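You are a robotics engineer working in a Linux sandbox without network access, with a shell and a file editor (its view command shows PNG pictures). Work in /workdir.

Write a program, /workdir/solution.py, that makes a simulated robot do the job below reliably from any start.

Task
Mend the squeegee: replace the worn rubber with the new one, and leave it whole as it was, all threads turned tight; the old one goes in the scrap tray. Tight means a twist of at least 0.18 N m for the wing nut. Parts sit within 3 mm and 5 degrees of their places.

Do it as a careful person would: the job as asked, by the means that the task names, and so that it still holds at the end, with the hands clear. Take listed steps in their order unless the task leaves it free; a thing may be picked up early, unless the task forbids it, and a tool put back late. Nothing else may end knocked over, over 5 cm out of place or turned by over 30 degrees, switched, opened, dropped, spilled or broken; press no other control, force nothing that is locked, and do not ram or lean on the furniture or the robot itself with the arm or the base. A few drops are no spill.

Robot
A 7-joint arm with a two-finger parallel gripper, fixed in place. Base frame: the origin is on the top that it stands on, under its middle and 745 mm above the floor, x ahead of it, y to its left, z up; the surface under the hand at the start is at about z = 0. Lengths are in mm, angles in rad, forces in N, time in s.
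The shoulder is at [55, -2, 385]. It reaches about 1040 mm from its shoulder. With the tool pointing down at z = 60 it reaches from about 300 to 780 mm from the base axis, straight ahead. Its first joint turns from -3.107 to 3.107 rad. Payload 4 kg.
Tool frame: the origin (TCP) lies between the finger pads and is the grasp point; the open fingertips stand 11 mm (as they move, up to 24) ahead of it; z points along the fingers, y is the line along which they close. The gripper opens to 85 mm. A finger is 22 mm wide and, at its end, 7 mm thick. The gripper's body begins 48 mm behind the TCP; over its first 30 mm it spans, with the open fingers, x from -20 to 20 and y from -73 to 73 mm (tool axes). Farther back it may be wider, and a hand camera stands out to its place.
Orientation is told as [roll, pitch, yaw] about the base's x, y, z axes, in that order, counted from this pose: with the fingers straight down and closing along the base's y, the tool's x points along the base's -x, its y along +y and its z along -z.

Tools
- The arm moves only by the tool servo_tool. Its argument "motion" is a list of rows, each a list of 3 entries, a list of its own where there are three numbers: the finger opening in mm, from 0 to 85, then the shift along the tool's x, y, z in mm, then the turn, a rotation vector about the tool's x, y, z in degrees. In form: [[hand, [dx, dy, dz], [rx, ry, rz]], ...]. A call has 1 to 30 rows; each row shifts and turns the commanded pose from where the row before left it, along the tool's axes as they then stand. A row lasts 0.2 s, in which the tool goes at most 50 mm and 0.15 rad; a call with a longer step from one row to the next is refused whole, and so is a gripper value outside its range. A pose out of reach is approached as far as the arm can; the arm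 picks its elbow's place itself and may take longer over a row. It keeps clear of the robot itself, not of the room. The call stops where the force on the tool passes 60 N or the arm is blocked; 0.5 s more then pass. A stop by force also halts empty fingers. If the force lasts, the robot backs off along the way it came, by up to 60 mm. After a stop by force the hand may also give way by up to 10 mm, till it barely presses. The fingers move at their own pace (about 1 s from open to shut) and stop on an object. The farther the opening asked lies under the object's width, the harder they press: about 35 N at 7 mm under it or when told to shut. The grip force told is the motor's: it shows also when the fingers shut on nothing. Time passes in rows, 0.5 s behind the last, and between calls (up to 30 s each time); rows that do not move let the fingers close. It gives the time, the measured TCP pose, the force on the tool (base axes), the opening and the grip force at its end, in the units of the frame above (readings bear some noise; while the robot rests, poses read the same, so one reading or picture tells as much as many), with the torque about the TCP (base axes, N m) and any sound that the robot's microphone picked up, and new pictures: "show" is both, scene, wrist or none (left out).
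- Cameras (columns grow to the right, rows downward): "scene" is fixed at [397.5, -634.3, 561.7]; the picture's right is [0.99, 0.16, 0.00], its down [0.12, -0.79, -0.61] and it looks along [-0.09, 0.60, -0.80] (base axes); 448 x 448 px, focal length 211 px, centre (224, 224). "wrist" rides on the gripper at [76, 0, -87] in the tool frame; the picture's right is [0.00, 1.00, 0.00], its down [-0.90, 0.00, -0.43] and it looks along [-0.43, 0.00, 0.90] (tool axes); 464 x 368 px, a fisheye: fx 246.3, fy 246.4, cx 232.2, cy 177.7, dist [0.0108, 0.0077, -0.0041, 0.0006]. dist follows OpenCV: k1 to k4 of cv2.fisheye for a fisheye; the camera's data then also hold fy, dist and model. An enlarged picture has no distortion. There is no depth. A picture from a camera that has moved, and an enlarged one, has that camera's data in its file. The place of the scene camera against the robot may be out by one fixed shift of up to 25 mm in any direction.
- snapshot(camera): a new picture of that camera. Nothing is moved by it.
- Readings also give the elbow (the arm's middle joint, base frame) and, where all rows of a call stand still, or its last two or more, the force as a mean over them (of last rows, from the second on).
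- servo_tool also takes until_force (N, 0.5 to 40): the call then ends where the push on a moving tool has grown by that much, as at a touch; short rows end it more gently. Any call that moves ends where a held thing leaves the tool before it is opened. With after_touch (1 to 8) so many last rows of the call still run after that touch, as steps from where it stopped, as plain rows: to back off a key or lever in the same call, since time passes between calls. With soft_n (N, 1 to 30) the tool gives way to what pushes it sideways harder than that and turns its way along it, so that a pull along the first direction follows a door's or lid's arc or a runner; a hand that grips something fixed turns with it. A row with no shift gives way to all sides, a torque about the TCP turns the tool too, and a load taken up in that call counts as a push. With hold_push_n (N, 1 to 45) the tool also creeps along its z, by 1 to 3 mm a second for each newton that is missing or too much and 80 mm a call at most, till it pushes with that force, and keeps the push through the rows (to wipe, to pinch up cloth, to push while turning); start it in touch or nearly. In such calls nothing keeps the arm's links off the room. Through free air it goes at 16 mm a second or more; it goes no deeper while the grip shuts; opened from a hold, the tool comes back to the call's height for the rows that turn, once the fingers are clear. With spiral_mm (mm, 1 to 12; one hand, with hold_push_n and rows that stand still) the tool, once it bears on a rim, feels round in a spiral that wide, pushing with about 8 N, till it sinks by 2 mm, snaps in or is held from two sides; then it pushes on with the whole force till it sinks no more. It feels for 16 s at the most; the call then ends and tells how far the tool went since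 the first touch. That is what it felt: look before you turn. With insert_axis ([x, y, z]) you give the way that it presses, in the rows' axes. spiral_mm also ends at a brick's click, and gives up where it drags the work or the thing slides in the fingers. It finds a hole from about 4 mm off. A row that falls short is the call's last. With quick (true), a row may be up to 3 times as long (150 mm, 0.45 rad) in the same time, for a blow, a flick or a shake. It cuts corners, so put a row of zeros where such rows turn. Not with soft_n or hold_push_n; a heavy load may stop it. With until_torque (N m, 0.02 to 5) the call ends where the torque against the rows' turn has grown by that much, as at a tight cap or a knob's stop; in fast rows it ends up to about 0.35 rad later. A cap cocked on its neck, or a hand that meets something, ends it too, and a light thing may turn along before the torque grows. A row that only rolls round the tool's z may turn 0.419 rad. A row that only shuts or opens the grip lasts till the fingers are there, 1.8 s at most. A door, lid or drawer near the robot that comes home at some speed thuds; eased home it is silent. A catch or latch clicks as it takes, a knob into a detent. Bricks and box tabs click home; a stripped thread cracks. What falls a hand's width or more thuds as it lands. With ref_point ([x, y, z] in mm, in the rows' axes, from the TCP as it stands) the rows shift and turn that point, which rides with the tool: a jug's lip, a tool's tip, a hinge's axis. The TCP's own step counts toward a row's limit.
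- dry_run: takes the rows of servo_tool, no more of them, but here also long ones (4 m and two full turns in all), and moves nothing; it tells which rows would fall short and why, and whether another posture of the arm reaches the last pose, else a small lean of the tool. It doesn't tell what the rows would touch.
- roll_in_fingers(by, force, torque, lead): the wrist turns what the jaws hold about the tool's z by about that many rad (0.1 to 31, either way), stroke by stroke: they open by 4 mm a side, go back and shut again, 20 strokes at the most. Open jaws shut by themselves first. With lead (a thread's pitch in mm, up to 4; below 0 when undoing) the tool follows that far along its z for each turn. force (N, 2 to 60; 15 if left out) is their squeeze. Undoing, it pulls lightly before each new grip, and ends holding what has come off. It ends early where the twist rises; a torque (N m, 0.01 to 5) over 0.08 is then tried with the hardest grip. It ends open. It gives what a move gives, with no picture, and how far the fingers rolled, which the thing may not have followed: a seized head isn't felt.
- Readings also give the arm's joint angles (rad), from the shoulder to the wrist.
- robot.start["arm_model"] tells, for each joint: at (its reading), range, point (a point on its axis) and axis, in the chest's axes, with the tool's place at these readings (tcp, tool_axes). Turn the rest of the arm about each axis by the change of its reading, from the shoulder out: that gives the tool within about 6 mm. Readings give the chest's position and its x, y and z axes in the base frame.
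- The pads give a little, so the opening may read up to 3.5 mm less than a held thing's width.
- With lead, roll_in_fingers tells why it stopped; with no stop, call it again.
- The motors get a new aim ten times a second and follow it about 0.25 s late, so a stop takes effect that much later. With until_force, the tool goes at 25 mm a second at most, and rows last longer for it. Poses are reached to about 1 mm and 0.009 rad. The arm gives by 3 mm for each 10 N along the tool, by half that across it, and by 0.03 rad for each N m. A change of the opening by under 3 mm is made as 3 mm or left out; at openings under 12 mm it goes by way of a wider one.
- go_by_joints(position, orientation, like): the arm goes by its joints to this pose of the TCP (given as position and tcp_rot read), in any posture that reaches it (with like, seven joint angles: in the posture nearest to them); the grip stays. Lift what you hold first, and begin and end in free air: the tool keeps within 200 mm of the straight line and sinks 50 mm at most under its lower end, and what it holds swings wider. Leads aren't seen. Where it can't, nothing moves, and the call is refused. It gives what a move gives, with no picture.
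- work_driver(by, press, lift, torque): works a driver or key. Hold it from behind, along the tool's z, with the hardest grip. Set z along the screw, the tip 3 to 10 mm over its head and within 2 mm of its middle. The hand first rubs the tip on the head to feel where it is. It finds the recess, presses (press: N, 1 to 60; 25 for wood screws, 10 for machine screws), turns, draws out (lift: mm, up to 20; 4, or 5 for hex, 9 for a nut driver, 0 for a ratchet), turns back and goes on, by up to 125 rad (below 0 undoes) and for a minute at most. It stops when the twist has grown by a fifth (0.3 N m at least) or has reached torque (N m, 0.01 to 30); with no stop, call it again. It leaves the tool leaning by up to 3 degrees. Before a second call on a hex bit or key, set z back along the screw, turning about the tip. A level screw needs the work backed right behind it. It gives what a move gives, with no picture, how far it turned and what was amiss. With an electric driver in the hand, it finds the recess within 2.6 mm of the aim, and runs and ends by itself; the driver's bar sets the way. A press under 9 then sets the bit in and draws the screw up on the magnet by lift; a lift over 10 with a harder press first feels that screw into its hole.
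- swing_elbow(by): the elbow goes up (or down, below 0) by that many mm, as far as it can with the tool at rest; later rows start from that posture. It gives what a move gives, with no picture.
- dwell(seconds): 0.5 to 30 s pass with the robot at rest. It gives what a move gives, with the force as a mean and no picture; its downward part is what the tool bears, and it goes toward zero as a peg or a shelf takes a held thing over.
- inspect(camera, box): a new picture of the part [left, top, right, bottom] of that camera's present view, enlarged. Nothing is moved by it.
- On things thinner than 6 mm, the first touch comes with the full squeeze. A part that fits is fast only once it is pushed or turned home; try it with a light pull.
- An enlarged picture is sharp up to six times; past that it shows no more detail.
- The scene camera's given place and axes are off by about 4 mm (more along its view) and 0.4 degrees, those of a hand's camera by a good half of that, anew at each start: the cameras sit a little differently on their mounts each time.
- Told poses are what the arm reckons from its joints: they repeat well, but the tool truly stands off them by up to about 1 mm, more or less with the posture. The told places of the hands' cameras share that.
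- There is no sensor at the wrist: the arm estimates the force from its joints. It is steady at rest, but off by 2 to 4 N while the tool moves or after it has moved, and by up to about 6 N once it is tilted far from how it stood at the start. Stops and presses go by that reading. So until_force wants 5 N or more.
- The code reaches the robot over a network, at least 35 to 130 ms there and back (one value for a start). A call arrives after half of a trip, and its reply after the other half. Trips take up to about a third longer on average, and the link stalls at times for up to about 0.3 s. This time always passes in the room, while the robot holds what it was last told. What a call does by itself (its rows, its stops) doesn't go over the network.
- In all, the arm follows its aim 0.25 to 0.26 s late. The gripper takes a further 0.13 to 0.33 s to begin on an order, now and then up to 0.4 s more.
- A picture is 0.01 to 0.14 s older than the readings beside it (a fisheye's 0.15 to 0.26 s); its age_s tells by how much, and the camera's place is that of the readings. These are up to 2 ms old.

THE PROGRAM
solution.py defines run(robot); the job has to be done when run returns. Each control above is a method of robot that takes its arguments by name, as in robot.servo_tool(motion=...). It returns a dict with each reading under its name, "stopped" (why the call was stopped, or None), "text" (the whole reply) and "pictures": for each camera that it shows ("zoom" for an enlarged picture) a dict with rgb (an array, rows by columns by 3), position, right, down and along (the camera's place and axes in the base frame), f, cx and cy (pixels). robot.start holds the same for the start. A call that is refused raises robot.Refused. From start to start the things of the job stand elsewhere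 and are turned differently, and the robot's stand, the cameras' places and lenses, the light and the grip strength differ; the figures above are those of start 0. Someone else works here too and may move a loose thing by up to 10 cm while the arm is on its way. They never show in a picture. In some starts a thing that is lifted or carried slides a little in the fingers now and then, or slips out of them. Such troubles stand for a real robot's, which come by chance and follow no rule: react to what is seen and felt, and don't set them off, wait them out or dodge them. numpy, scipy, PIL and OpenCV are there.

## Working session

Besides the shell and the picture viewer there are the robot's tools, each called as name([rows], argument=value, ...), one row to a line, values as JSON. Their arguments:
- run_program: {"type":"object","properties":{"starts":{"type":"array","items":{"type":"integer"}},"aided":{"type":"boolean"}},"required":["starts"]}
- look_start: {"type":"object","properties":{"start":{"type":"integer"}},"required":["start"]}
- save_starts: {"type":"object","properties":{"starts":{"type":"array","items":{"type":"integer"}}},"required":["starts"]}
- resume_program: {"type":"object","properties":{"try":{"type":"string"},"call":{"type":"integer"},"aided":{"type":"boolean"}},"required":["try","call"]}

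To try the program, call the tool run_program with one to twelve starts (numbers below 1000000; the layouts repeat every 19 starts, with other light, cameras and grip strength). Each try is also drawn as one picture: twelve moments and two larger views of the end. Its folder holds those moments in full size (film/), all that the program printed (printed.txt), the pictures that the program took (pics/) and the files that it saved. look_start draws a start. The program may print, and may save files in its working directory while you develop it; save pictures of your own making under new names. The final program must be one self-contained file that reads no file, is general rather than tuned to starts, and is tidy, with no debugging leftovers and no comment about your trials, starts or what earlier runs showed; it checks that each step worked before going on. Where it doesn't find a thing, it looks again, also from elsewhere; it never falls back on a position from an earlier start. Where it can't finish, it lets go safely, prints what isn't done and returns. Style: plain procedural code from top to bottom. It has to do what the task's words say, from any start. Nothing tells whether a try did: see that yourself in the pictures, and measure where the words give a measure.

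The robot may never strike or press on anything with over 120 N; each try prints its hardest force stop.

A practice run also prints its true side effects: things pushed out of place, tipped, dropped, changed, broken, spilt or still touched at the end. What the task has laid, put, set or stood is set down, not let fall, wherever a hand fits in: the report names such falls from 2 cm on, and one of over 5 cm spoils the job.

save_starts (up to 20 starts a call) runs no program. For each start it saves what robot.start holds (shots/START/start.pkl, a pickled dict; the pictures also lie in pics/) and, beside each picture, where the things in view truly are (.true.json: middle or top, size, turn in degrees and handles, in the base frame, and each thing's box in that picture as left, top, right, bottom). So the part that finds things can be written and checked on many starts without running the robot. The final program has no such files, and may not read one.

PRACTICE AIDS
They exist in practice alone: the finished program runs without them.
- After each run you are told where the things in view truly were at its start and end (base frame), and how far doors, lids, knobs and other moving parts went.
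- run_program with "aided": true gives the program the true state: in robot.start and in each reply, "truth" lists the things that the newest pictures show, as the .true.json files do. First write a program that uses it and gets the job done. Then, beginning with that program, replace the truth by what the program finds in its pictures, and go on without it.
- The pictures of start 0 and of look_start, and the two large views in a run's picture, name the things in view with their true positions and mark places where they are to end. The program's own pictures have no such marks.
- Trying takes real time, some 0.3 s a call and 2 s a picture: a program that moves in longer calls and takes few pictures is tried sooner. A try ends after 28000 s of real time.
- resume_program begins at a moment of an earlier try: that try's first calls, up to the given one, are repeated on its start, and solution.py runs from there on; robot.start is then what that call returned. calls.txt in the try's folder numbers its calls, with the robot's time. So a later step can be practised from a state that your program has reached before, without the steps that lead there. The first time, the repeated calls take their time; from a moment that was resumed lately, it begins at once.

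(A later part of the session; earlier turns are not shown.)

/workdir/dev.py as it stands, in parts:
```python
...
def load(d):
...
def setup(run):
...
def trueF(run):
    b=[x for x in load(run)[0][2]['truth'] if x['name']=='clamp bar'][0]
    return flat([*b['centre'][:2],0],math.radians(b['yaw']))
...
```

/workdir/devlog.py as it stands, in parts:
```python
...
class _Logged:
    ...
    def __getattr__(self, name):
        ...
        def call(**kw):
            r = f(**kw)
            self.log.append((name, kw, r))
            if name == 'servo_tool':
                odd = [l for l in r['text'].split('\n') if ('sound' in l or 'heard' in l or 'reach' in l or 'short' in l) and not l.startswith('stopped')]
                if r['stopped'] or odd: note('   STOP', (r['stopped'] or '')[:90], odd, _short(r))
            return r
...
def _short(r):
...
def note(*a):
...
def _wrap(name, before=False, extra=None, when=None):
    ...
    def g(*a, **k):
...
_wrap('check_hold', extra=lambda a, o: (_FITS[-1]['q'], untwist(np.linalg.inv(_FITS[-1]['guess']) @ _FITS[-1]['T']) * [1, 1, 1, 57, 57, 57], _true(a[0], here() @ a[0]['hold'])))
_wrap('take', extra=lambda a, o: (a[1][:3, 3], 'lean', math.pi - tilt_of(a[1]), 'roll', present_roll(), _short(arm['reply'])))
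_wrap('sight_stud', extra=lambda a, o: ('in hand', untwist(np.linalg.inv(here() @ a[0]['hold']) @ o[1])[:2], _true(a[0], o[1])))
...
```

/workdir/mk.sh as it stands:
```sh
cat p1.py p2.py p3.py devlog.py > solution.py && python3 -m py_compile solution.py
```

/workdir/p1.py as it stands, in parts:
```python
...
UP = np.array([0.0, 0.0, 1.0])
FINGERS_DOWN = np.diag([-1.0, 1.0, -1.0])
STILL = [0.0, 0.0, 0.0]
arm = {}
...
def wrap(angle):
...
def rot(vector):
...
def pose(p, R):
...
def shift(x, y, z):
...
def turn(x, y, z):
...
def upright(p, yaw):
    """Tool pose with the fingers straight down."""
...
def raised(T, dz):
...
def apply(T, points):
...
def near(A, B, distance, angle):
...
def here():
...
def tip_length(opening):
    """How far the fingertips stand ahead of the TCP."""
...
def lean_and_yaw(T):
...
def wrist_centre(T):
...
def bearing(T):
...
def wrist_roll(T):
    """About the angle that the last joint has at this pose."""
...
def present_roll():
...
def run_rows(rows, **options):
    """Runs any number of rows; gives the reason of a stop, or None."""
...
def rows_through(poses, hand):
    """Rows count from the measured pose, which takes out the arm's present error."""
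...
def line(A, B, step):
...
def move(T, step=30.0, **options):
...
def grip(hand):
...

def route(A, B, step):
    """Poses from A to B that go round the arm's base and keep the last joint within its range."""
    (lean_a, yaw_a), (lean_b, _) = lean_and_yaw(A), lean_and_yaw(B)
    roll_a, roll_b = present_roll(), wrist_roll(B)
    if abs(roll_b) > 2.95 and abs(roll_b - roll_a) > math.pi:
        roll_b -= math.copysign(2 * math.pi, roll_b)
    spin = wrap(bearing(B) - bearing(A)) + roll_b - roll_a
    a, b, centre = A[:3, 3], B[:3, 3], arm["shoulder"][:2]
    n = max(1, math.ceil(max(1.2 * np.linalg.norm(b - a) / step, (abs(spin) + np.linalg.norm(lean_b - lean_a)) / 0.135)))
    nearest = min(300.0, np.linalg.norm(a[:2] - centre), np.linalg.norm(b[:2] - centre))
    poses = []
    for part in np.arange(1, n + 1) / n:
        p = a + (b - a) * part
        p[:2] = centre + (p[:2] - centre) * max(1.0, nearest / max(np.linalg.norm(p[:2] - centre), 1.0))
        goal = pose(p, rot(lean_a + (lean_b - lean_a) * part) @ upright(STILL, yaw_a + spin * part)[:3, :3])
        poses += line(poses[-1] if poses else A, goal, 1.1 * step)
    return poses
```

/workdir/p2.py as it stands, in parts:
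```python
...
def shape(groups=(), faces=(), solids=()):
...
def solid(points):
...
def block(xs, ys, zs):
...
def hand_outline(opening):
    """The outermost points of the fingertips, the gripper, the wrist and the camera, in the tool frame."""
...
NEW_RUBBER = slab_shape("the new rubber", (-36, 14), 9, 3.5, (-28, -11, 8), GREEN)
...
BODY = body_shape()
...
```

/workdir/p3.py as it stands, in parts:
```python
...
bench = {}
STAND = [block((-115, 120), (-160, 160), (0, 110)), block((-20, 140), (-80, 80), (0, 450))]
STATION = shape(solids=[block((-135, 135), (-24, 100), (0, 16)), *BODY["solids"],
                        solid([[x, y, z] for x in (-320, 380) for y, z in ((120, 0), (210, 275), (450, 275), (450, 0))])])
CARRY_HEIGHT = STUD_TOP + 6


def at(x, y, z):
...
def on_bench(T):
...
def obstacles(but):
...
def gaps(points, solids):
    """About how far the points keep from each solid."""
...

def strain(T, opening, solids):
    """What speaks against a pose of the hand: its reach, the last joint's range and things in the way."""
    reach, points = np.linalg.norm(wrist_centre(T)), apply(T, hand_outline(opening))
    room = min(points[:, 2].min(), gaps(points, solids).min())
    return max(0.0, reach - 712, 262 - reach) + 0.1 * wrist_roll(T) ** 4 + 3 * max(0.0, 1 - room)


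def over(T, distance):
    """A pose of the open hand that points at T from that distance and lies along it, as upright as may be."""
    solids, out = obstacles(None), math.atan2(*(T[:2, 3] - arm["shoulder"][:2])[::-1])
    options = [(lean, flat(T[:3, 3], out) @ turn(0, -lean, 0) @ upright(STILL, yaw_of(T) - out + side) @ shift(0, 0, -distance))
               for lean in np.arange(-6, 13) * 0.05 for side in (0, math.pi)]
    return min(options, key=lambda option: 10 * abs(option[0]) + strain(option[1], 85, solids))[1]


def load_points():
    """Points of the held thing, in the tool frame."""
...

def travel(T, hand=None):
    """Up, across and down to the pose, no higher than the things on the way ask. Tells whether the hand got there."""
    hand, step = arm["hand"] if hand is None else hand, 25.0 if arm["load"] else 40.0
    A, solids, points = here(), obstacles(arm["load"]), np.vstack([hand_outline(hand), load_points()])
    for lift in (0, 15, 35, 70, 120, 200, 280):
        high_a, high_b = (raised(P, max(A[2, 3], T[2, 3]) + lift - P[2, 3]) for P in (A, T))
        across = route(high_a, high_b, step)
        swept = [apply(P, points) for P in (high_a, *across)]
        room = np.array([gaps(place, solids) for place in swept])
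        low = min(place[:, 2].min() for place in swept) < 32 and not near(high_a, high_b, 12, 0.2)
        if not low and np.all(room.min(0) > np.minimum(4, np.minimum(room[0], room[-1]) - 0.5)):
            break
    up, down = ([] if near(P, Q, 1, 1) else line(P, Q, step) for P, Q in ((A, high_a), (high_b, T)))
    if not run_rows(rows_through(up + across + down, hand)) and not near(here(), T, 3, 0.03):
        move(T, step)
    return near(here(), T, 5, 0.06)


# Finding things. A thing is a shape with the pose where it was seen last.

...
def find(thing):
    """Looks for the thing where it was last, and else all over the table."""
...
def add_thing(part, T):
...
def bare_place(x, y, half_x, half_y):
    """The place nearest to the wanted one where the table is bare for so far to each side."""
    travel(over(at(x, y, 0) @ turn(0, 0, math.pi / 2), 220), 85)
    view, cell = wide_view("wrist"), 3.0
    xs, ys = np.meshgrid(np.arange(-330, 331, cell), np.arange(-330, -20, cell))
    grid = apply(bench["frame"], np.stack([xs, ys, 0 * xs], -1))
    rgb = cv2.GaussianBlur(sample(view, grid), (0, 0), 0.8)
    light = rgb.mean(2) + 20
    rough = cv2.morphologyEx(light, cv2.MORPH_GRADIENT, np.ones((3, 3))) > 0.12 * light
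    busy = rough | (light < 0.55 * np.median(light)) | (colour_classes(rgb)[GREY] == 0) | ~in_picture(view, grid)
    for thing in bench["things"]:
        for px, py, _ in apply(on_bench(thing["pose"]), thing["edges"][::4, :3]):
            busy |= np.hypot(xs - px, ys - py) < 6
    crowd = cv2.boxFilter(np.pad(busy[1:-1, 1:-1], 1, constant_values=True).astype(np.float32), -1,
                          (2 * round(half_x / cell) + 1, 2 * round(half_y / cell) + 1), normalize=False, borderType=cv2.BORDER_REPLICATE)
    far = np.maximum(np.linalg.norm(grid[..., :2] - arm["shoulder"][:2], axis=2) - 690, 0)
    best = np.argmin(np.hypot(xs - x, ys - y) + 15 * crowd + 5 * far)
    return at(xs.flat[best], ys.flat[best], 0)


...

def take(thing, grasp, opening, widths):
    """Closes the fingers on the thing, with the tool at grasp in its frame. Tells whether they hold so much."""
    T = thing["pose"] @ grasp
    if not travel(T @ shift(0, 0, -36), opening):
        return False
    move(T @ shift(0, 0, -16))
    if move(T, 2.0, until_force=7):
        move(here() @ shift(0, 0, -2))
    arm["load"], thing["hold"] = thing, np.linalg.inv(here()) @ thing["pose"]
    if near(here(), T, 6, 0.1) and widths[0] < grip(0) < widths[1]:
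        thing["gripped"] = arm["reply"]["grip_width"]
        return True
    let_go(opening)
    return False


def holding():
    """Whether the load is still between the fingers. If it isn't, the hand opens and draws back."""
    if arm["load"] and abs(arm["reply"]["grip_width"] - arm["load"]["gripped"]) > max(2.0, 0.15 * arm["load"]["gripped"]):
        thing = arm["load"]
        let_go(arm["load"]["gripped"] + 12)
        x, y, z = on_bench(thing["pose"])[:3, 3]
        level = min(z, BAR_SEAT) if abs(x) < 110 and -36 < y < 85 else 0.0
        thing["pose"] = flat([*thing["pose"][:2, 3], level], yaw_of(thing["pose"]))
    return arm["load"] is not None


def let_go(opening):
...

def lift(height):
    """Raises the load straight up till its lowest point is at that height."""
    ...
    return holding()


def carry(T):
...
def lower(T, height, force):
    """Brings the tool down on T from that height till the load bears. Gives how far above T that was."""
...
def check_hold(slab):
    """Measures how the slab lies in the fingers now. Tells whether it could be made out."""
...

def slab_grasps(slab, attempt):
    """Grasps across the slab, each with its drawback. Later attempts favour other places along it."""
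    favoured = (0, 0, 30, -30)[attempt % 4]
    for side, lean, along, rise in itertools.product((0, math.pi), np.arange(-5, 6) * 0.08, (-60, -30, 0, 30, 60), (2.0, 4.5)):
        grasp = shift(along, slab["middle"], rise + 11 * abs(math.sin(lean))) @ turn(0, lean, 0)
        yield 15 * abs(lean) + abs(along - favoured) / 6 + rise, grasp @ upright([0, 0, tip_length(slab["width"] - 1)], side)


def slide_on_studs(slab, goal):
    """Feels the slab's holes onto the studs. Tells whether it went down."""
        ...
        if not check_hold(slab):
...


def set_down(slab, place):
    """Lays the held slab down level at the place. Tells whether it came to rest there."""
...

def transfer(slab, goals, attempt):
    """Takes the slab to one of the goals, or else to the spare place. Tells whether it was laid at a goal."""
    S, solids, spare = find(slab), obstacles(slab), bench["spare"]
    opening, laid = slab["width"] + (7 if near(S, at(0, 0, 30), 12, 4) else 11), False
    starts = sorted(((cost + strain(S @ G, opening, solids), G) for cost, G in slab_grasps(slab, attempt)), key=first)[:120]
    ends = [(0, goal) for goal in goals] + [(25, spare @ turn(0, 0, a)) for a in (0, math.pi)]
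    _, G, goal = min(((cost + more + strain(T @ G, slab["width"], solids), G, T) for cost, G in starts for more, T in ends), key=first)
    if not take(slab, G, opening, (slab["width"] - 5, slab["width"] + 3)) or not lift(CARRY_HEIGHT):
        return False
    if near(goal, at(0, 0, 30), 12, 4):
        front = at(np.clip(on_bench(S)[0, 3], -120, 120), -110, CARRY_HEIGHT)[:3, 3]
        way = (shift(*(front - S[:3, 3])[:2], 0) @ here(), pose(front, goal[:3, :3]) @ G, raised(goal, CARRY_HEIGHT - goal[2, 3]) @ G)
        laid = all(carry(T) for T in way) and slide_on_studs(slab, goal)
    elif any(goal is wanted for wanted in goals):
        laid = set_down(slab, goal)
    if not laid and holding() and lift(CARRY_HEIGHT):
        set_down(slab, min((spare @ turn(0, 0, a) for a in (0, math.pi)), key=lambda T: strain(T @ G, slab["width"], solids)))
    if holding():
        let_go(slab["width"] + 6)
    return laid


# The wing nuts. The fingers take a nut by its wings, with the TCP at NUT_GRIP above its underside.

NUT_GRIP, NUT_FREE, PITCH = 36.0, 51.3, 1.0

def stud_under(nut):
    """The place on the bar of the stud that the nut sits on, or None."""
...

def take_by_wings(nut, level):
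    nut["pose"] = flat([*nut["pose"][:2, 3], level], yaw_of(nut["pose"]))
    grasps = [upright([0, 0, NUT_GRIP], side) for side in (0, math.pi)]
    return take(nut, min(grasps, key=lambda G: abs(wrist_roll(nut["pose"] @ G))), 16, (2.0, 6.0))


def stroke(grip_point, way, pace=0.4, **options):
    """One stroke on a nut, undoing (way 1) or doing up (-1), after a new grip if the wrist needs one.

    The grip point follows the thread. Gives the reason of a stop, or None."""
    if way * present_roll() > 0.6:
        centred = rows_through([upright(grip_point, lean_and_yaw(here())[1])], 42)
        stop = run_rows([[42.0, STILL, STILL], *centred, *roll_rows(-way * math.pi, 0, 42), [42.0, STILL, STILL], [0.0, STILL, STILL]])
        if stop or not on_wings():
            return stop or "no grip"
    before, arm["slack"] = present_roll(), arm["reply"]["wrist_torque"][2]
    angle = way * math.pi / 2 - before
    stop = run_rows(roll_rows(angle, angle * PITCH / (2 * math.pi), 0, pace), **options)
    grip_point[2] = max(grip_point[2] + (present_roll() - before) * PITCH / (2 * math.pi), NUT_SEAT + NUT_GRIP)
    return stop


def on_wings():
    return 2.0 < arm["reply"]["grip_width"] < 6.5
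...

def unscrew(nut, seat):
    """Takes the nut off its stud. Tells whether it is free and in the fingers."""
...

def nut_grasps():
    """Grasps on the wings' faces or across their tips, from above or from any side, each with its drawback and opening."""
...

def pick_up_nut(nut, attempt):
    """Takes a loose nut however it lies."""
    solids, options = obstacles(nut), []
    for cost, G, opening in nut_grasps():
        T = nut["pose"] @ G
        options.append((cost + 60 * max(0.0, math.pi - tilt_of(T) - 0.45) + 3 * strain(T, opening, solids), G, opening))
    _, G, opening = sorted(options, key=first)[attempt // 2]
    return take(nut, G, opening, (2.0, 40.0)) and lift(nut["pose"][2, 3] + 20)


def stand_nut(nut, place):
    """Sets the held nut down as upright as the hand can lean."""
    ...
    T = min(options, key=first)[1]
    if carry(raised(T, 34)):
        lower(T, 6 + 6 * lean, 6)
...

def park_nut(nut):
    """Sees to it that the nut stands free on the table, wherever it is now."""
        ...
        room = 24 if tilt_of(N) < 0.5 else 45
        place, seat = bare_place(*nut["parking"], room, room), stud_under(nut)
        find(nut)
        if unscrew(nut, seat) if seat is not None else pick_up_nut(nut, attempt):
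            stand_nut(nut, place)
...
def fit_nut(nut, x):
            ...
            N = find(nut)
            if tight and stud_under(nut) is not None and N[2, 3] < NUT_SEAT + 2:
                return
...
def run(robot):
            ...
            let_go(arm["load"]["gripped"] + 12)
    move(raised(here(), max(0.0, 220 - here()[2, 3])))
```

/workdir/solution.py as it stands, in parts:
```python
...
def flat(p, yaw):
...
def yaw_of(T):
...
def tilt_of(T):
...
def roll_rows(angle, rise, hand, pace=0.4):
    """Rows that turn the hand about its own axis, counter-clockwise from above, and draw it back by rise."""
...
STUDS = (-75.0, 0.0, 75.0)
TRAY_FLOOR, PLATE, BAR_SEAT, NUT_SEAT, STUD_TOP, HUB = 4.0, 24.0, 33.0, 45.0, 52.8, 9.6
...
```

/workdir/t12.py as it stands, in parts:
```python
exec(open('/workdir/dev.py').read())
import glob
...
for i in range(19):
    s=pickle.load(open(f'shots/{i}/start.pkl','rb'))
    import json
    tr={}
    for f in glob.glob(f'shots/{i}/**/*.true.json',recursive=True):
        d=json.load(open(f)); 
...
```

View /workdir/tmp/a.png

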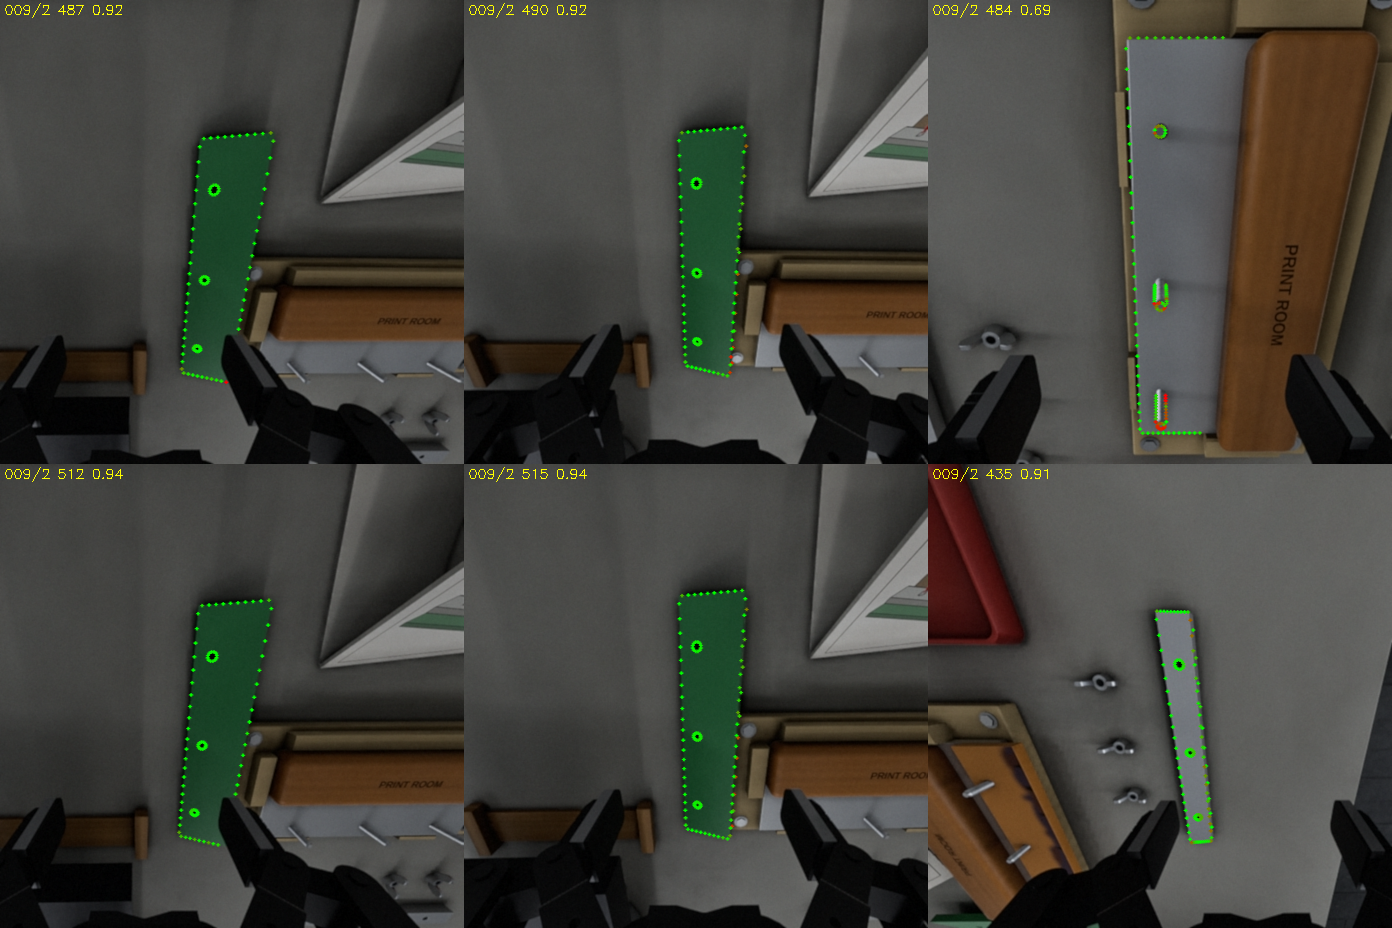

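```bash
cd /workdir && python3 - <<'EOF'
p1=open('p1.py').read(); p3=open('p3.py').read()
old=p1[p1.index("def route("):]
new='''def route(A, B, step, bulge):
    """Poses from A to B that go round the arm's base, wider by bulge, and keep the last joint within its range."""
    (lean_a, yaw_a), (lean_b, _) = lean_and_yaw(A), lean_and_yaw(B)
    roll_a, roll_b = present_roll(), wrist_roll(B)
    if abs(roll_b) > 2.95 and abs(roll_b - roll_a) > math.pi:
        roll_b -= math.copysign(2 * math.pi, roll_b)
    spin = wrap(bearing(B) - bearing(A)) + roll_b - roll_a
    a, b, centre = A[:3, 3], B[:3, 3], arm["shoulder"][:2]
    n = max(1, math.ceil(max((1.2 * np.linalg.norm(b - a) + 2 * bulge) / step, (abs(spin) + np.linalg.norm(lean_b - lean_a)) / 0.135)))
    nearest = min(300.0, np.linalg.norm(a[:2] - centre), np.linalg.norm(b[:2] - centre))
    poses = []
    for part in np.arange(1, n + 1) / n:
        p = a + (b - a) * part
        radius = max(np.linalg.norm(p[:2] - centre), 1.0)
        p[:2] = centre + (p[:2] - centre) * (max(radius, nearest) + bulge * min(1.0, 4 * part, 4 * (1 - part))) / radius
        goal = pose(p, rot(lean_a + (lean_b - lean_a) * part) @ upright(STILL, yaw_a + spin * part)[:3, :3])
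        poses += line(poses[-1] if poses else A, goal, 1.1 * step)
    return poses
'''
p1=p1.replace(old,new)
open('p1.py','w').write(p1)

def swap(a,b,new):
    global p3
    i=p3.index(a); j=p3.index(b,i)
    p3=p3[:i]+new+p3[j:]

swap("STAND = [","CARRY_HEIGHT =",'''STAND = [block((-115, 120), (-160, 160), (0, 110)), block((-20, 140), (-80, 80), (0, 450))]
KEEP_OUT, KNUCKLES = block((-160, 148), (-236, 236), (-50, 170)), [[0, y, -42] for y in (-48, 0, 48)]
JIG = [block((-138, 138), (-24, 112), (0, 16)), block((-127, -111), (12, 100), (0, 34)), block((111, 127), (12, 100), (0, 34))]
CARD = solid([[x, y, z] for x in (-320, 380) for y, z in ((120, 0), (210, 275), (450, 275), (450, 0))])
STATION = shape(solids=[*JIG, *BODY["solids"], CARD])
''')
swap("def strain(","def over(",'''def leeway(T):
    """How far the arm is from what it can't do: reach farther or nearer, meet its stand, or pass over its shoulder."""
    wrist = wrist_centre(T)
    reach = np.linalg.norm(wrist)
    return np.r_[714 - reach, reach - 256, gaps(apply(T, KNUCKLES), [KEEP_OUT]), np.linalg.norm(wrist - 420 * UP) - 375]


def strain(T, opening, solids):
    """What speaks against a pose of the hand: its reach, the last joint's range and things in the way."""
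    points = apply(T, hand_outline(opening))
    room = min(points[:, 2].min(), gaps(points, solids).min())
    return np.maximum(4 - leeway(T), 0).sum() + 0.1 * wrist_roll(T) ** 4 + 3 * max(0.0, 1 - room)


''')
swap("def travel(","# Finding things",'''def way_to(T, hand):
    """Poses that lead up, across and down to T, no higher and no wider than the things on the way ask."""
    A, step, ways = here(), 25.0 if arm["load"] else 40.0, []
    solids, points = obstacles(arm["load"]), np.vstack([hand_outline(hand), load_points()])

    def room(P):
        return np.r_[gaps(apply(P, points), solids), leeway(P)]

    wanted = np.minimum(4, np.minimum(room(A), room(T)) - 0.5)
    for lift, bulge in sorted(itertools.product((0, 15, 35, 70, 120), (0, 30, 70, 120)), key=sum):
        high_a, high_b = (raised(P, max(A[2, 3], T[2, 3]) + lift - P[2, 3]) for P in (A, T))
        across = route(high_a, high_b, step, bulge)
        lack = np.maximum(wanted - np.min([room(P) for P in (high_a, *across)], axis=0), 0).sum()
        if not near(high_a, high_b, 12, 0.2):
            lack += max(0.0, 32 - min(apply(P, points)[:, 2].min() for P in (high_a, *across)))
        up, down = ([] if near(P, Q, 1, 1) else line(P, Q, step) for P, Q in ((A, high_a), (high_b, T)))
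        ways.append((20 * lack + lift + bulge, up + across + down))
        if lack < 0.1:
            break
    return min(ways, key=first)[1]


def travel(T, hand=None):
    """Tells whether the hand got to the pose."""
    hand = arm["hand"] if hand is None else hand
    if not run_rows(rows_through(way_to(T, hand), hand)) and not near(here(), T, 3, 0.03):
        move(T)
    return near(here(), T, 5, 0.06)


''')
p3=p3.replace('''    far = np.maximum(np.linalg.norm(grid[..., :2] - arm["shoulder"][:2], axis=2) - 690, 0)
    best = np.argmin(np.hypot(xs - x, ys - y) + 15 * crowd + 5 * far)''','''    awkward = np.maximum(np.abs(np.linalg.norm(grid[..., :2] - arm["shoulder"][:2], axis=2) - 505) - 185, 0)
    best = np.argmin(np.hypot(xs - x, ys - y) + 15 * crowd + 5 * awkward)''')
swap("def take(","def holding(",'''def in_reach(T, opening):
    above = T @ shift(0, 0, -36)
    poses = way_to(above, opening)[3::4] + [above, T]
    return "would fall short" not in arm["robot"].dry_run(motion=rows_through(poses[-30:], opening))


def take(thing, grasps, widths):
    """Closes the fingers on the thing by the first grasp in reach. Tells whether they hold so much.

    A grasp is its drawback, the tool's pose in the thing's frame and the opening to come with."""
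    best = sorted(grasps, key=first)[:60]
    _, grasp, opening = next((g for g in best if in_reach(thing["pose"] @ g[1], g[2])), best[0])
    T = thing["pose"] @ grasp
    if not travel(T @ shift(0, 0, -36), opening):
        return False
    move(T @ shift(0, 0, -16))
    if move(T, 2.0, until_force=7):
        move(here() @ shift(0, 0, -1))
    arm["load"], thing["hold"] = thing, np.linalg.inv(here()) @ thing["pose"]
    if near(here(), T, 6, 0.1) and widths[0] < grip(0) < widths[1]:
        thing["gripped"] = arm["reply"]["grip_width"]
        return True
    let_go(opening)
    return False


''')
swap("def slab_grasps(","def slide_on_studs(",'''def slab_grasps(slab, attempt):
    """Grasps across the slab, each with its drawback. Later attempts favour other places along it."""
    favoured = (0, 0, 30, -30)[attempt % 4]
    for side, lean, along, rise in itertools.product((0, math.pi), np.arange(-5, 6) * 0.08, np.arange(-75, 76, 15), (2.0, 4.5)):
        grasp = shift(along, slab["middle"], rise + 11 * abs(math.sin(lean))) @ turn(0, lean, 0)
        yield 15 * abs(lean) + abs(along - favoured) / 6 + rise, grasp @ upright([0, 0, tip_length(slab["width"] - 1)], side)


''')
swap("def transfer(","# The wing nuts.",'''def transfer(slab, goals, attempt):
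    """Takes the slab to one of the goals, or else to the spare place. Tells whether it was laid at a goal."""
    S, solids, width = find(slab), obstacles(slab), slab["width"]
    opening, spares = width + (7 if near(S, at(0, 0, 30), 12, 4) else 11), [bench["spare"] @ turn(0, 0, a) for a in (0, math.pi)]

    def easiest(places, grasp):
        return min(((strain(T @ grasp, width, solids), T) for T in places), key=first)

    starts = sorted(((cost + strain(S @ G, opening, solids), G) for cost, G in slab_grasps(slab, attempt)), key=first)[:200]
    grasps = [(cost + min(easiest(goals, G)[0], 25 + easiest(spares, G)[0]), G, opening) for cost, G in starts]
    if not take(slab, grasps, (width - 5, width + 3)) or not lift(CARRY_HEIGHT):
        return False
    (effort, goal), (_, spare) = (easiest(places, np.linalg.inv(slab["hold"])) for places in (goals, spares))
    laid = effort < 30 and hover(slab, goal) and (slide_on_studs if near(goal, at(0, 0, 30), 12, 4) else set_down)(slab, goal)
    if not laid and holding() and lift(CARRY_HEIGHT) and hover(slab, spare):
        set_down(slab, spare)
    if holding():
        drop_off(width + 6)
    return laid


''')
swap("def set_down(","def transfer(",'''def hover(slab, place):
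    return carry(raised(place, CARRY_HEIGHT - place[2, 3]) @ np.linalg.inv(slab["hold"]))


def set_down(slab, place):
    """Lays the held slab down level at the place below it. Tells whether it came to rest there."""
    check_hold(slab)
    return holding() and lower(place @ np.linalg.inv(slab["hold"]), 30, 7) < 8 and holding()


''')
p3=p3.replace('''def lift(height):''','''def drop_off(opening):
    """Lets go of the load, after lowering it if nothing bears it yet."""
    if not arm["borne"]:
        move(raised(here(), -3 - apply(here(), load_points())[:, 2].min()), 4, until_force=7)
    if holding():
        let_go(opening)


def lift(height):''')
open('p3.py','w').write(p3)
EOF
```

```text
(no output)
```

```bash
cd /workdir && python3 - <<'EOF'
p3=open('p3.py').read()
def swap(a,b,new):
    global p3
    i=p3.index(a); j=p3.index(b,i)
    p3=p3[:i]+new+p3[j:]
swap("def drop_off(","def lift(",'''def give_up_load():
    """Lowers the load where it is till something bears it, and lets go."""
    if holding():
        move(raised(here(), -3 - apply(here(), load_points())[:, 2].min()), 4, until_force=7)
    if holding():
        let_go(arm["load"]["gripped"] + 12)


''')
swap("    if not laid and holding() and lift(CARRY_HEIGHT) and hover","    return laid",'''    if laid or holding() and lift(CARRY_HEIGHT) and hover(slab, spare) and set_down(slab, spare):
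        let_go(width + 6)
    give_up_load()
''')
swap("def take_by_wings(","def on_wings(",'''def take_by_wings(nut, level):
    nut["pose"] = flat([*nut["pose"][:2, 3], level], yaw_of(nut["pose"]))
    grasps = [upright([0, 0, NUT_GRIP], side) for side in (0, math.pi)]
    return take(nut, [(abs(wrist_roll(nut["pose"] @ G)), G, 16) for G in grasps], (2.0, 6.0))


def stroke(grip_point, way, pace=0.4, **options):
    """One stroke on a nut, undoing (way 1) or doing up (-1), after a new grip if the wrist needs one.

    The grip point follows the thread. Gives the reason of a stop, or None."""
    if way * present_roll() > 0.6:
        stop = run_rows([[42.0, STILL, STILL], *roll_rows(-way * math.pi, 0, 42)])
        stop = stop or run_rows([*rows_through([upright(grip_point, lean_and_yaw(here())[1])], 42), [42.0, STILL, STILL], [0.0, STILL, STILL]])
        if stop or not on_wings():
            return stop or "no grip"
    before, arm["slack"] = present_roll(), arm["reply"]["wrist_torque"][2]
    angle = way * math.pi / 2 - before
    stop = run_rows(roll_rows(angle, angle * PITCH / (2 * math.pi), 0, pace), **options)
    grip_point[2] = max(grip_point[2] + (present_roll() - before) * PITCH / (2 * math.pi), NUT_SEAT + NUT_GRIP)
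    return stop


''')
swap("def unscrew(","def nut_grasps(",'''def comes_off():
    """Raises the held nut a little and leads it along the bar. If the stud still holds it, it goes back."""
    engaged = here()
    move(raised(engaged, 4.5))
    if move(shift(*(14 * bench["frame"][:3, 0])) @ here(), 2, until_force=9):
        move(engaged, 2)
        return False
    return True


def unscrew(nut):
    """Takes the nut off its stud. Tells whether it is free and in the fingers."""
    if not take_by_wings(nut, nut["pose"][2, 3]):
        return False
    grip_point = nut["pose"][:3, 3] + NUT_GRIP * UP
    for enough in NUT_FREE + NUT_GRIP + PITCH * np.array([0.7, 2.2]):
        while grip_point[2] < enough and on_wings() and not stroke(grip_point, 1):
            pass
        if grip_point[2] < enough or not on_wings():
            break
        nut["hold"] = np.linalg.inv(upright([0, 0, here()[2, 3] - NUT_FREE], 0))
        if comes_off():
            return lift(CARRY_HEIGHT + 6)
    let_go(42)
    return False


''')
swap("def pick_up_nut(","def stand_nut(",'''def pick_up_nut(nut, attempt):
    """Takes a loose nut however it lies."""
    solids, grasps = obstacles(nut), []
    for cost, G, opening in nut_grasps():
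        T = nut["pose"] @ G
        grasps.append((cost + 60 * max(0.0, math.pi - tilt_of(T) - 0.45) + 3 * strain(T, opening, solids), G, opening))
    return take(nut, sorted(grasps, key=first)[attempt // 2:], (2.0, 40.0)) and lift(nut["pose"][2, 3] + 20)


''')
swap("    if carry(raised(T, 34)):","def park_nut(",'''    if carry(raised(T, 34)) and lower(T, 6 + 6 * lean, 6) < 10 and holding():
        let_go(nut["gripped"] + 14)
        nut["pose"] = flat(place[:3, 3], yaw_of(nut["pose"]))
    give_up_load()


''')
p3=p3.replace('''        place, seat = bare_place(*nut["parking"], room, room), stud_under(nut)
        find(nut)
        if unscrew(nut, seat) if seat is not None else pick_up_nut(nut, attempt):''','''        place = bare_place(*nut["parking"], room, room)
        if unscrew(nut) if on_stud(find(nut)) else pick_up_nut(nut, attempt):''')
swap("def stud_under(","def take_by_wings(",'''def on_stud(N):
    x, y, z = on_bench(N)[:3, 3]
    return tilt_of(N) < 0.3 and z > NUT_SEAT - 3 and min(math.hypot(x - stud, y) for stud in STUDS) < 3.5


''')
p3=p3.replace("if tight and stud_under(nut) is not None and N[2, 3] < NUT_SEAT + 2:","if tight and on_stud(N) and N[2, 3] < NUT_SEAT + 2:")
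swap("        if holding():\n            move(raised(here(), -here()[2, 3])","    move(raised(here(), max(0.0, 220",'''        give_up_load()
''')
open('p3.py','w').write(p3)

d=open('devlog.py').read()
d=d.replace("""_wrap('take', extra=lambda a, o: (a[1][:3, 3], 'lean', math.pi - tilt_of(a[1]), 'roll', present_roll(), _short(arm['reply'])))""",
"""_wrap('take', extra=lambda a, o: (np.linalg.inv(a[0]['hold'])[:3, 3], 'lean', math.pi - tilt_of(a[0]['hold']), 'roll', present_roll(), _short(arm['reply'])) if 'hold' in a[0] else '')
_wrap('in_reach', when=lambda a, o: not o)
_wrap('comes_off', extra=_st)
_way_to = way_to
def way_to(T, hand):
    if arm['reply']['clock'] > _LIMIT[0]: _LIMIT[0] = 1e9; raise RuntimeError('dev limit')
    out = _way_to(T, hand); top = max(P[2, 3] for P in out) - max(here()[2, 3], T[2, 3])
    if top > 40 or (arm['load'] and top > 1): note('   lifted way', top, len(out), T)
    j = arm['reply']['joint angles']
    if j[1] < 0.1 or j[5] < 0 or abs(j[2]) > 1.9: note('   POSTURE', np.round(j, 1))
    return out
_LIMIT = [1900]""")
d=d.replace("""if r['stopped'] or odd: note('   STOP', (r['stopped'] or '')[:90], odd, _short(r))""","""odd = [l.replace('out of reach, approached as far as the arm can', 'REACH').replace('(1 is at the shoulder)', '') for l in odd]
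                if r['stopped'] or odd: note('   STOP', (r['stopped'] or '').split(';')[0].replace('stopped in ', '').replace('the force on the tool changed by as much as was asked', 'touch'), odd, _short(r))""")
open('devlog.py','w').write(d)
EOF
cat > trial.py <<'EOF'
if _START == 6:
    _stroke, _n = stroke, [0]
    def stroke(grip_point, way, *a, **k):
        out = _stroke(grip_point, way, *a, **k); _n[0] += 1
        if _n[0] in (10, 22, 36): note('TRY ENGAGED'); comes_off()
        return out
EOF
sh mk.sh; python3 -m pyflakes solution.py 2>/dev/null | head; grep -n "stud_under\|route(" p3.py devlog.py
```

```text
p3.py:74:        across = route(high_a, high_b, step, bulge)
```

```bash
cd /workdir && cat > t13.py <<'EOF'
exec(open('/workdir/dev.py').read())
import json,glob
def put(T):
    e=Rotation.from_matrix(T[:3,:3]@FINGERS_DOWN.T).as_euler('xyz')
    arm['reply']=dict(arm['reply'],position=T[:3,3],tcp_rot=e); arm['reply']['joint angles']=[0,1,0,1,0,1,wrist_roll(T)]
for i in range(19):
    s=pickle.load(open(f'shots/{i}/start.pkl','rb')); setup(s); tr={}
    for f in glob.glob(f'shots/{i}/**/*.true.json',recursive=True):
        d=json.load(open(f))
        for x in (d if isinstance(d,list) else d.get('things',[])): tr[x['name']]=x
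    b=tr['clamp bar']; bench.update(frame=flat([*b['centre'][:2],0],math.radians(b['yaw'])),things=[])
    n=tr['new rubber']; out=[]
    for flip in (0,math.pi):
        S=flat(np.array(n['centre'])-4.5*UP,math.radians(n['yaw'])+flip)@shift(0,11,0)
        bench['things']=[]; slab=add_thing(NEW_RUBBER,S); arm['load']=None; solids=obstacles(slab); t0=time.time()
        goals=[at(0,0,24)]; spares=[at(0,-250,0)@turn(0,0,a) for a in (0,math.pi)]
        easiest=lambda places,G: min(((strain(T@G,50,solids),T) for T in places),key=first)
        starts=sorted(((c+strain(S@G,61,solids),G) for c,G in slab_grasps(slab,0)),key=first)[:200]
        c,G=min(((c+min(easiest(goals,G)[0],25+easiest(spares,G)[0]),G) for c,G in starts),key=first)
        slab['hold']=np.linalg.inv(G); arm['load']=slab; put(raised(S@G,58.8-S[2,3]))
        T=raised(goals[0],58.8-24)@G; w=way_to(T,0); pts=np.vstack([hand_outline(0),load_points()])
        out.append('c%5.1f along%4.0f lean%.2f eff%4.1f n%d up%3.0f lee%4.0f gap%3.0f roll %.1f>%.1f %.1fs'%(c,G[0,3],math.pi-tilt_of(G),easiest(goals,G)[0],len(w),max(P[2,3] for P in w)-T[2,3],min(leeway(P).min() for P in w),min(gaps(apply(P,pts),solids).min() for P in w),wrist_roll(S@G),wrist_roll(T),time.time()-t0))
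    print(i,' | '.join(out))
EOF
python3 t13.py
```

```text
0 c  2.0 along   0 lean0.00 eff 0.0 n16 up  0 lee  29 gap  5 roll -0.4>0.7 0.2s | c  5.6 along   0 lean0.00 eff 3.6 n18 up  0 lee  24 gap  5 roll -0.4>-2.5 0.2s
1 c 12.4 along -60 lean0.00 eff 0.0 n15 up  0 lee   9 gap  5 roll -1.4>-0.5 0.2s | c 13.0 along  60 lean0.00 eff 0.0 n26 up 15 lee  12 gap  5 roll 1.8>-0.4 0.2s
2 c 22.9 along  -5 lean0.24 eff 0.0 n17 up 15 lee   8 gap-50 roll 0.6>-0.7 0.2s | c 19.9 along -25 lean0.24 eff 0.0 n16 up 15 lee  34 gap-50 roll -2.6>-0.5 0.2s
3 c  3.7 along   0 lean0.00 eff 0.0 n23 up  0 lee 162 gap  5 roll -2.0>0.4 0.2s | c  2.1 along   0 lean0.00 eff 0.0 n14 up  0 lee 162 gap  5 roll 1.1>0.4 0.2s
4 c  2.0 along   0 lean0.00 eff 0.0 n12 up  0 lee  36 gap  5 roll 0.4>-0.5 0.2s | c  7.1 along   0 lean0.00 eff 5.1 n13 up  0 lee  35 gap  5 roll 0.4>2.7 0.2s
5 c  9.5 along   0 lean0.00 eff 0.0 n11 up  0 lee 112 gap-26 roll -2.3>-0.5 0.2s | c 10.3 along  -3 lean0.16 eff 0.0 n17 up 15 lee  75 gap-28 roll 1.0>-0.5 0.2s
6 c  9.7 along  45 lean0.00 eff 0.0 n18 up  0 lee  11 gap  5 roll -1.2>-0.4 0.2s | c 11.1 along -45 lean0.00 eff 0.0 n34 up120 lee   5 gap 10 roll 2.0>-0.5 0.3s
7 c  4.9 along   0 lean0.00 eff 0.0 n26 up  0 lee 110 gap  5 roll -2.3>0.6 0.2s | c  2.1 along   0 lean0.00 eff 0.0 n12 up  0 lee 113 gap  5 roll 0.8>0.6 0.2s
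8 c  6.8 along   7 lean0.32 eff 0.0 n17 up  0 lee  26 gap  5 roll 0.0>-0.6 0.2s | c 12.2 along  -7 lean0.32 eff 5.4 n28 up 15 lee   7 gap  7 roll 0.0>2.7 0.2s
9 c  2.1 along   0 lean0.00 eff 0.0 n12 up  0 lee  64 gap  5 roll 1.0>0.5 0.2s | c  4.1 along   0 lean0.00 eff 0.0 n25 up  0 lee  50 gap  5 roll -2.1>0.5 0.2s
10 c  5.3 along -15 lean0.00 eff 0.0 n28 up 70 lee   4 gap  5 roll 1.7>-0.5 0.3s | c  5.0 along  15 lean0.00 eff 0.0 n16 up  0 lee  24 gap  5 roll -1.5>-0.5 0.2s
11 c  2.0 along   0 lean0.00 eff 0.0 n9 up  0 lee 110 gap  5 roll 0.8>0.6 0.2s | c  5.2 along   0 lean0.00 eff 0.0 n26 up  0 lee 124 gap  5 roll -2.4>0.6 0.2s
12 c  2.9 along   0 lean0.00 eff 0.0 n22 up  0 lee  42 gap  5 roll -1.7>0.5 0.2s | c  2.4 along   0 lean0.00 eff 0.0 n14 up  0 lee  55 gap  5 roll 1.4>0.5 0.2s
13 c  2.3 along   0 lean0.00 eff 0.0 n16 up  0 lee  12 gap  5 roll 1.3>0.6 0.2s | c  3.1 along   0 lean0.00 eff 0.0 n24 up  0 lee  11 gap  5 roll -1.8>0.6 0.2s
14 c  2.3 along   0 lean0.00 eff 0.0 n12 up  0 lee  60 gap  5 roll 1.3>0.6 0.2s | c  3.3 along   0 lean0.00 eff 0.0 n24 up  0 lee  57 gap  5 roll -1.9>0.6 0.2s
15 c  4.3 along   0 lean0.00 eff 0.0 n24 up  0 lee  99 gap  5 roll -2.2>0.5 0.2s | c  2.1 along   0 lean0.00 eff 0.0 n12 up  0 lee 101 gap  5 roll 1.0>0.5 0.2s
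16 c  6.8 along   7 lean0.32 eff 0.0 n16 up  0 lee  37 gap  6 roll -0.3>-0.6 0.2s | c 12.2 along  -7 lean0.32 eff 5.4 n30 up 15 lee  18 gap  7 roll -0.3>2.7 0.2s
17 c  2.1 along   0 lean0.00 eff 0.0 n16 up  0 lee  27 gap  5 roll 0.9>0.5 0.2s | c  4.5 along   0 lean0.00 eff 0.0 n26 up  0 lee  20 gap  5 roll -2.2>0.5 0.2s
18 c  2.3 along   0 lean0.00 eff 0.0 n24 up  0 lee  38 gap  5 roll -1.3>0.5 0.2s | c  3.1 along   0 lean0.00 eff 0.0 n21 up  0 lee  38 gap  5 roll 1.8>0.5 0.2s
```

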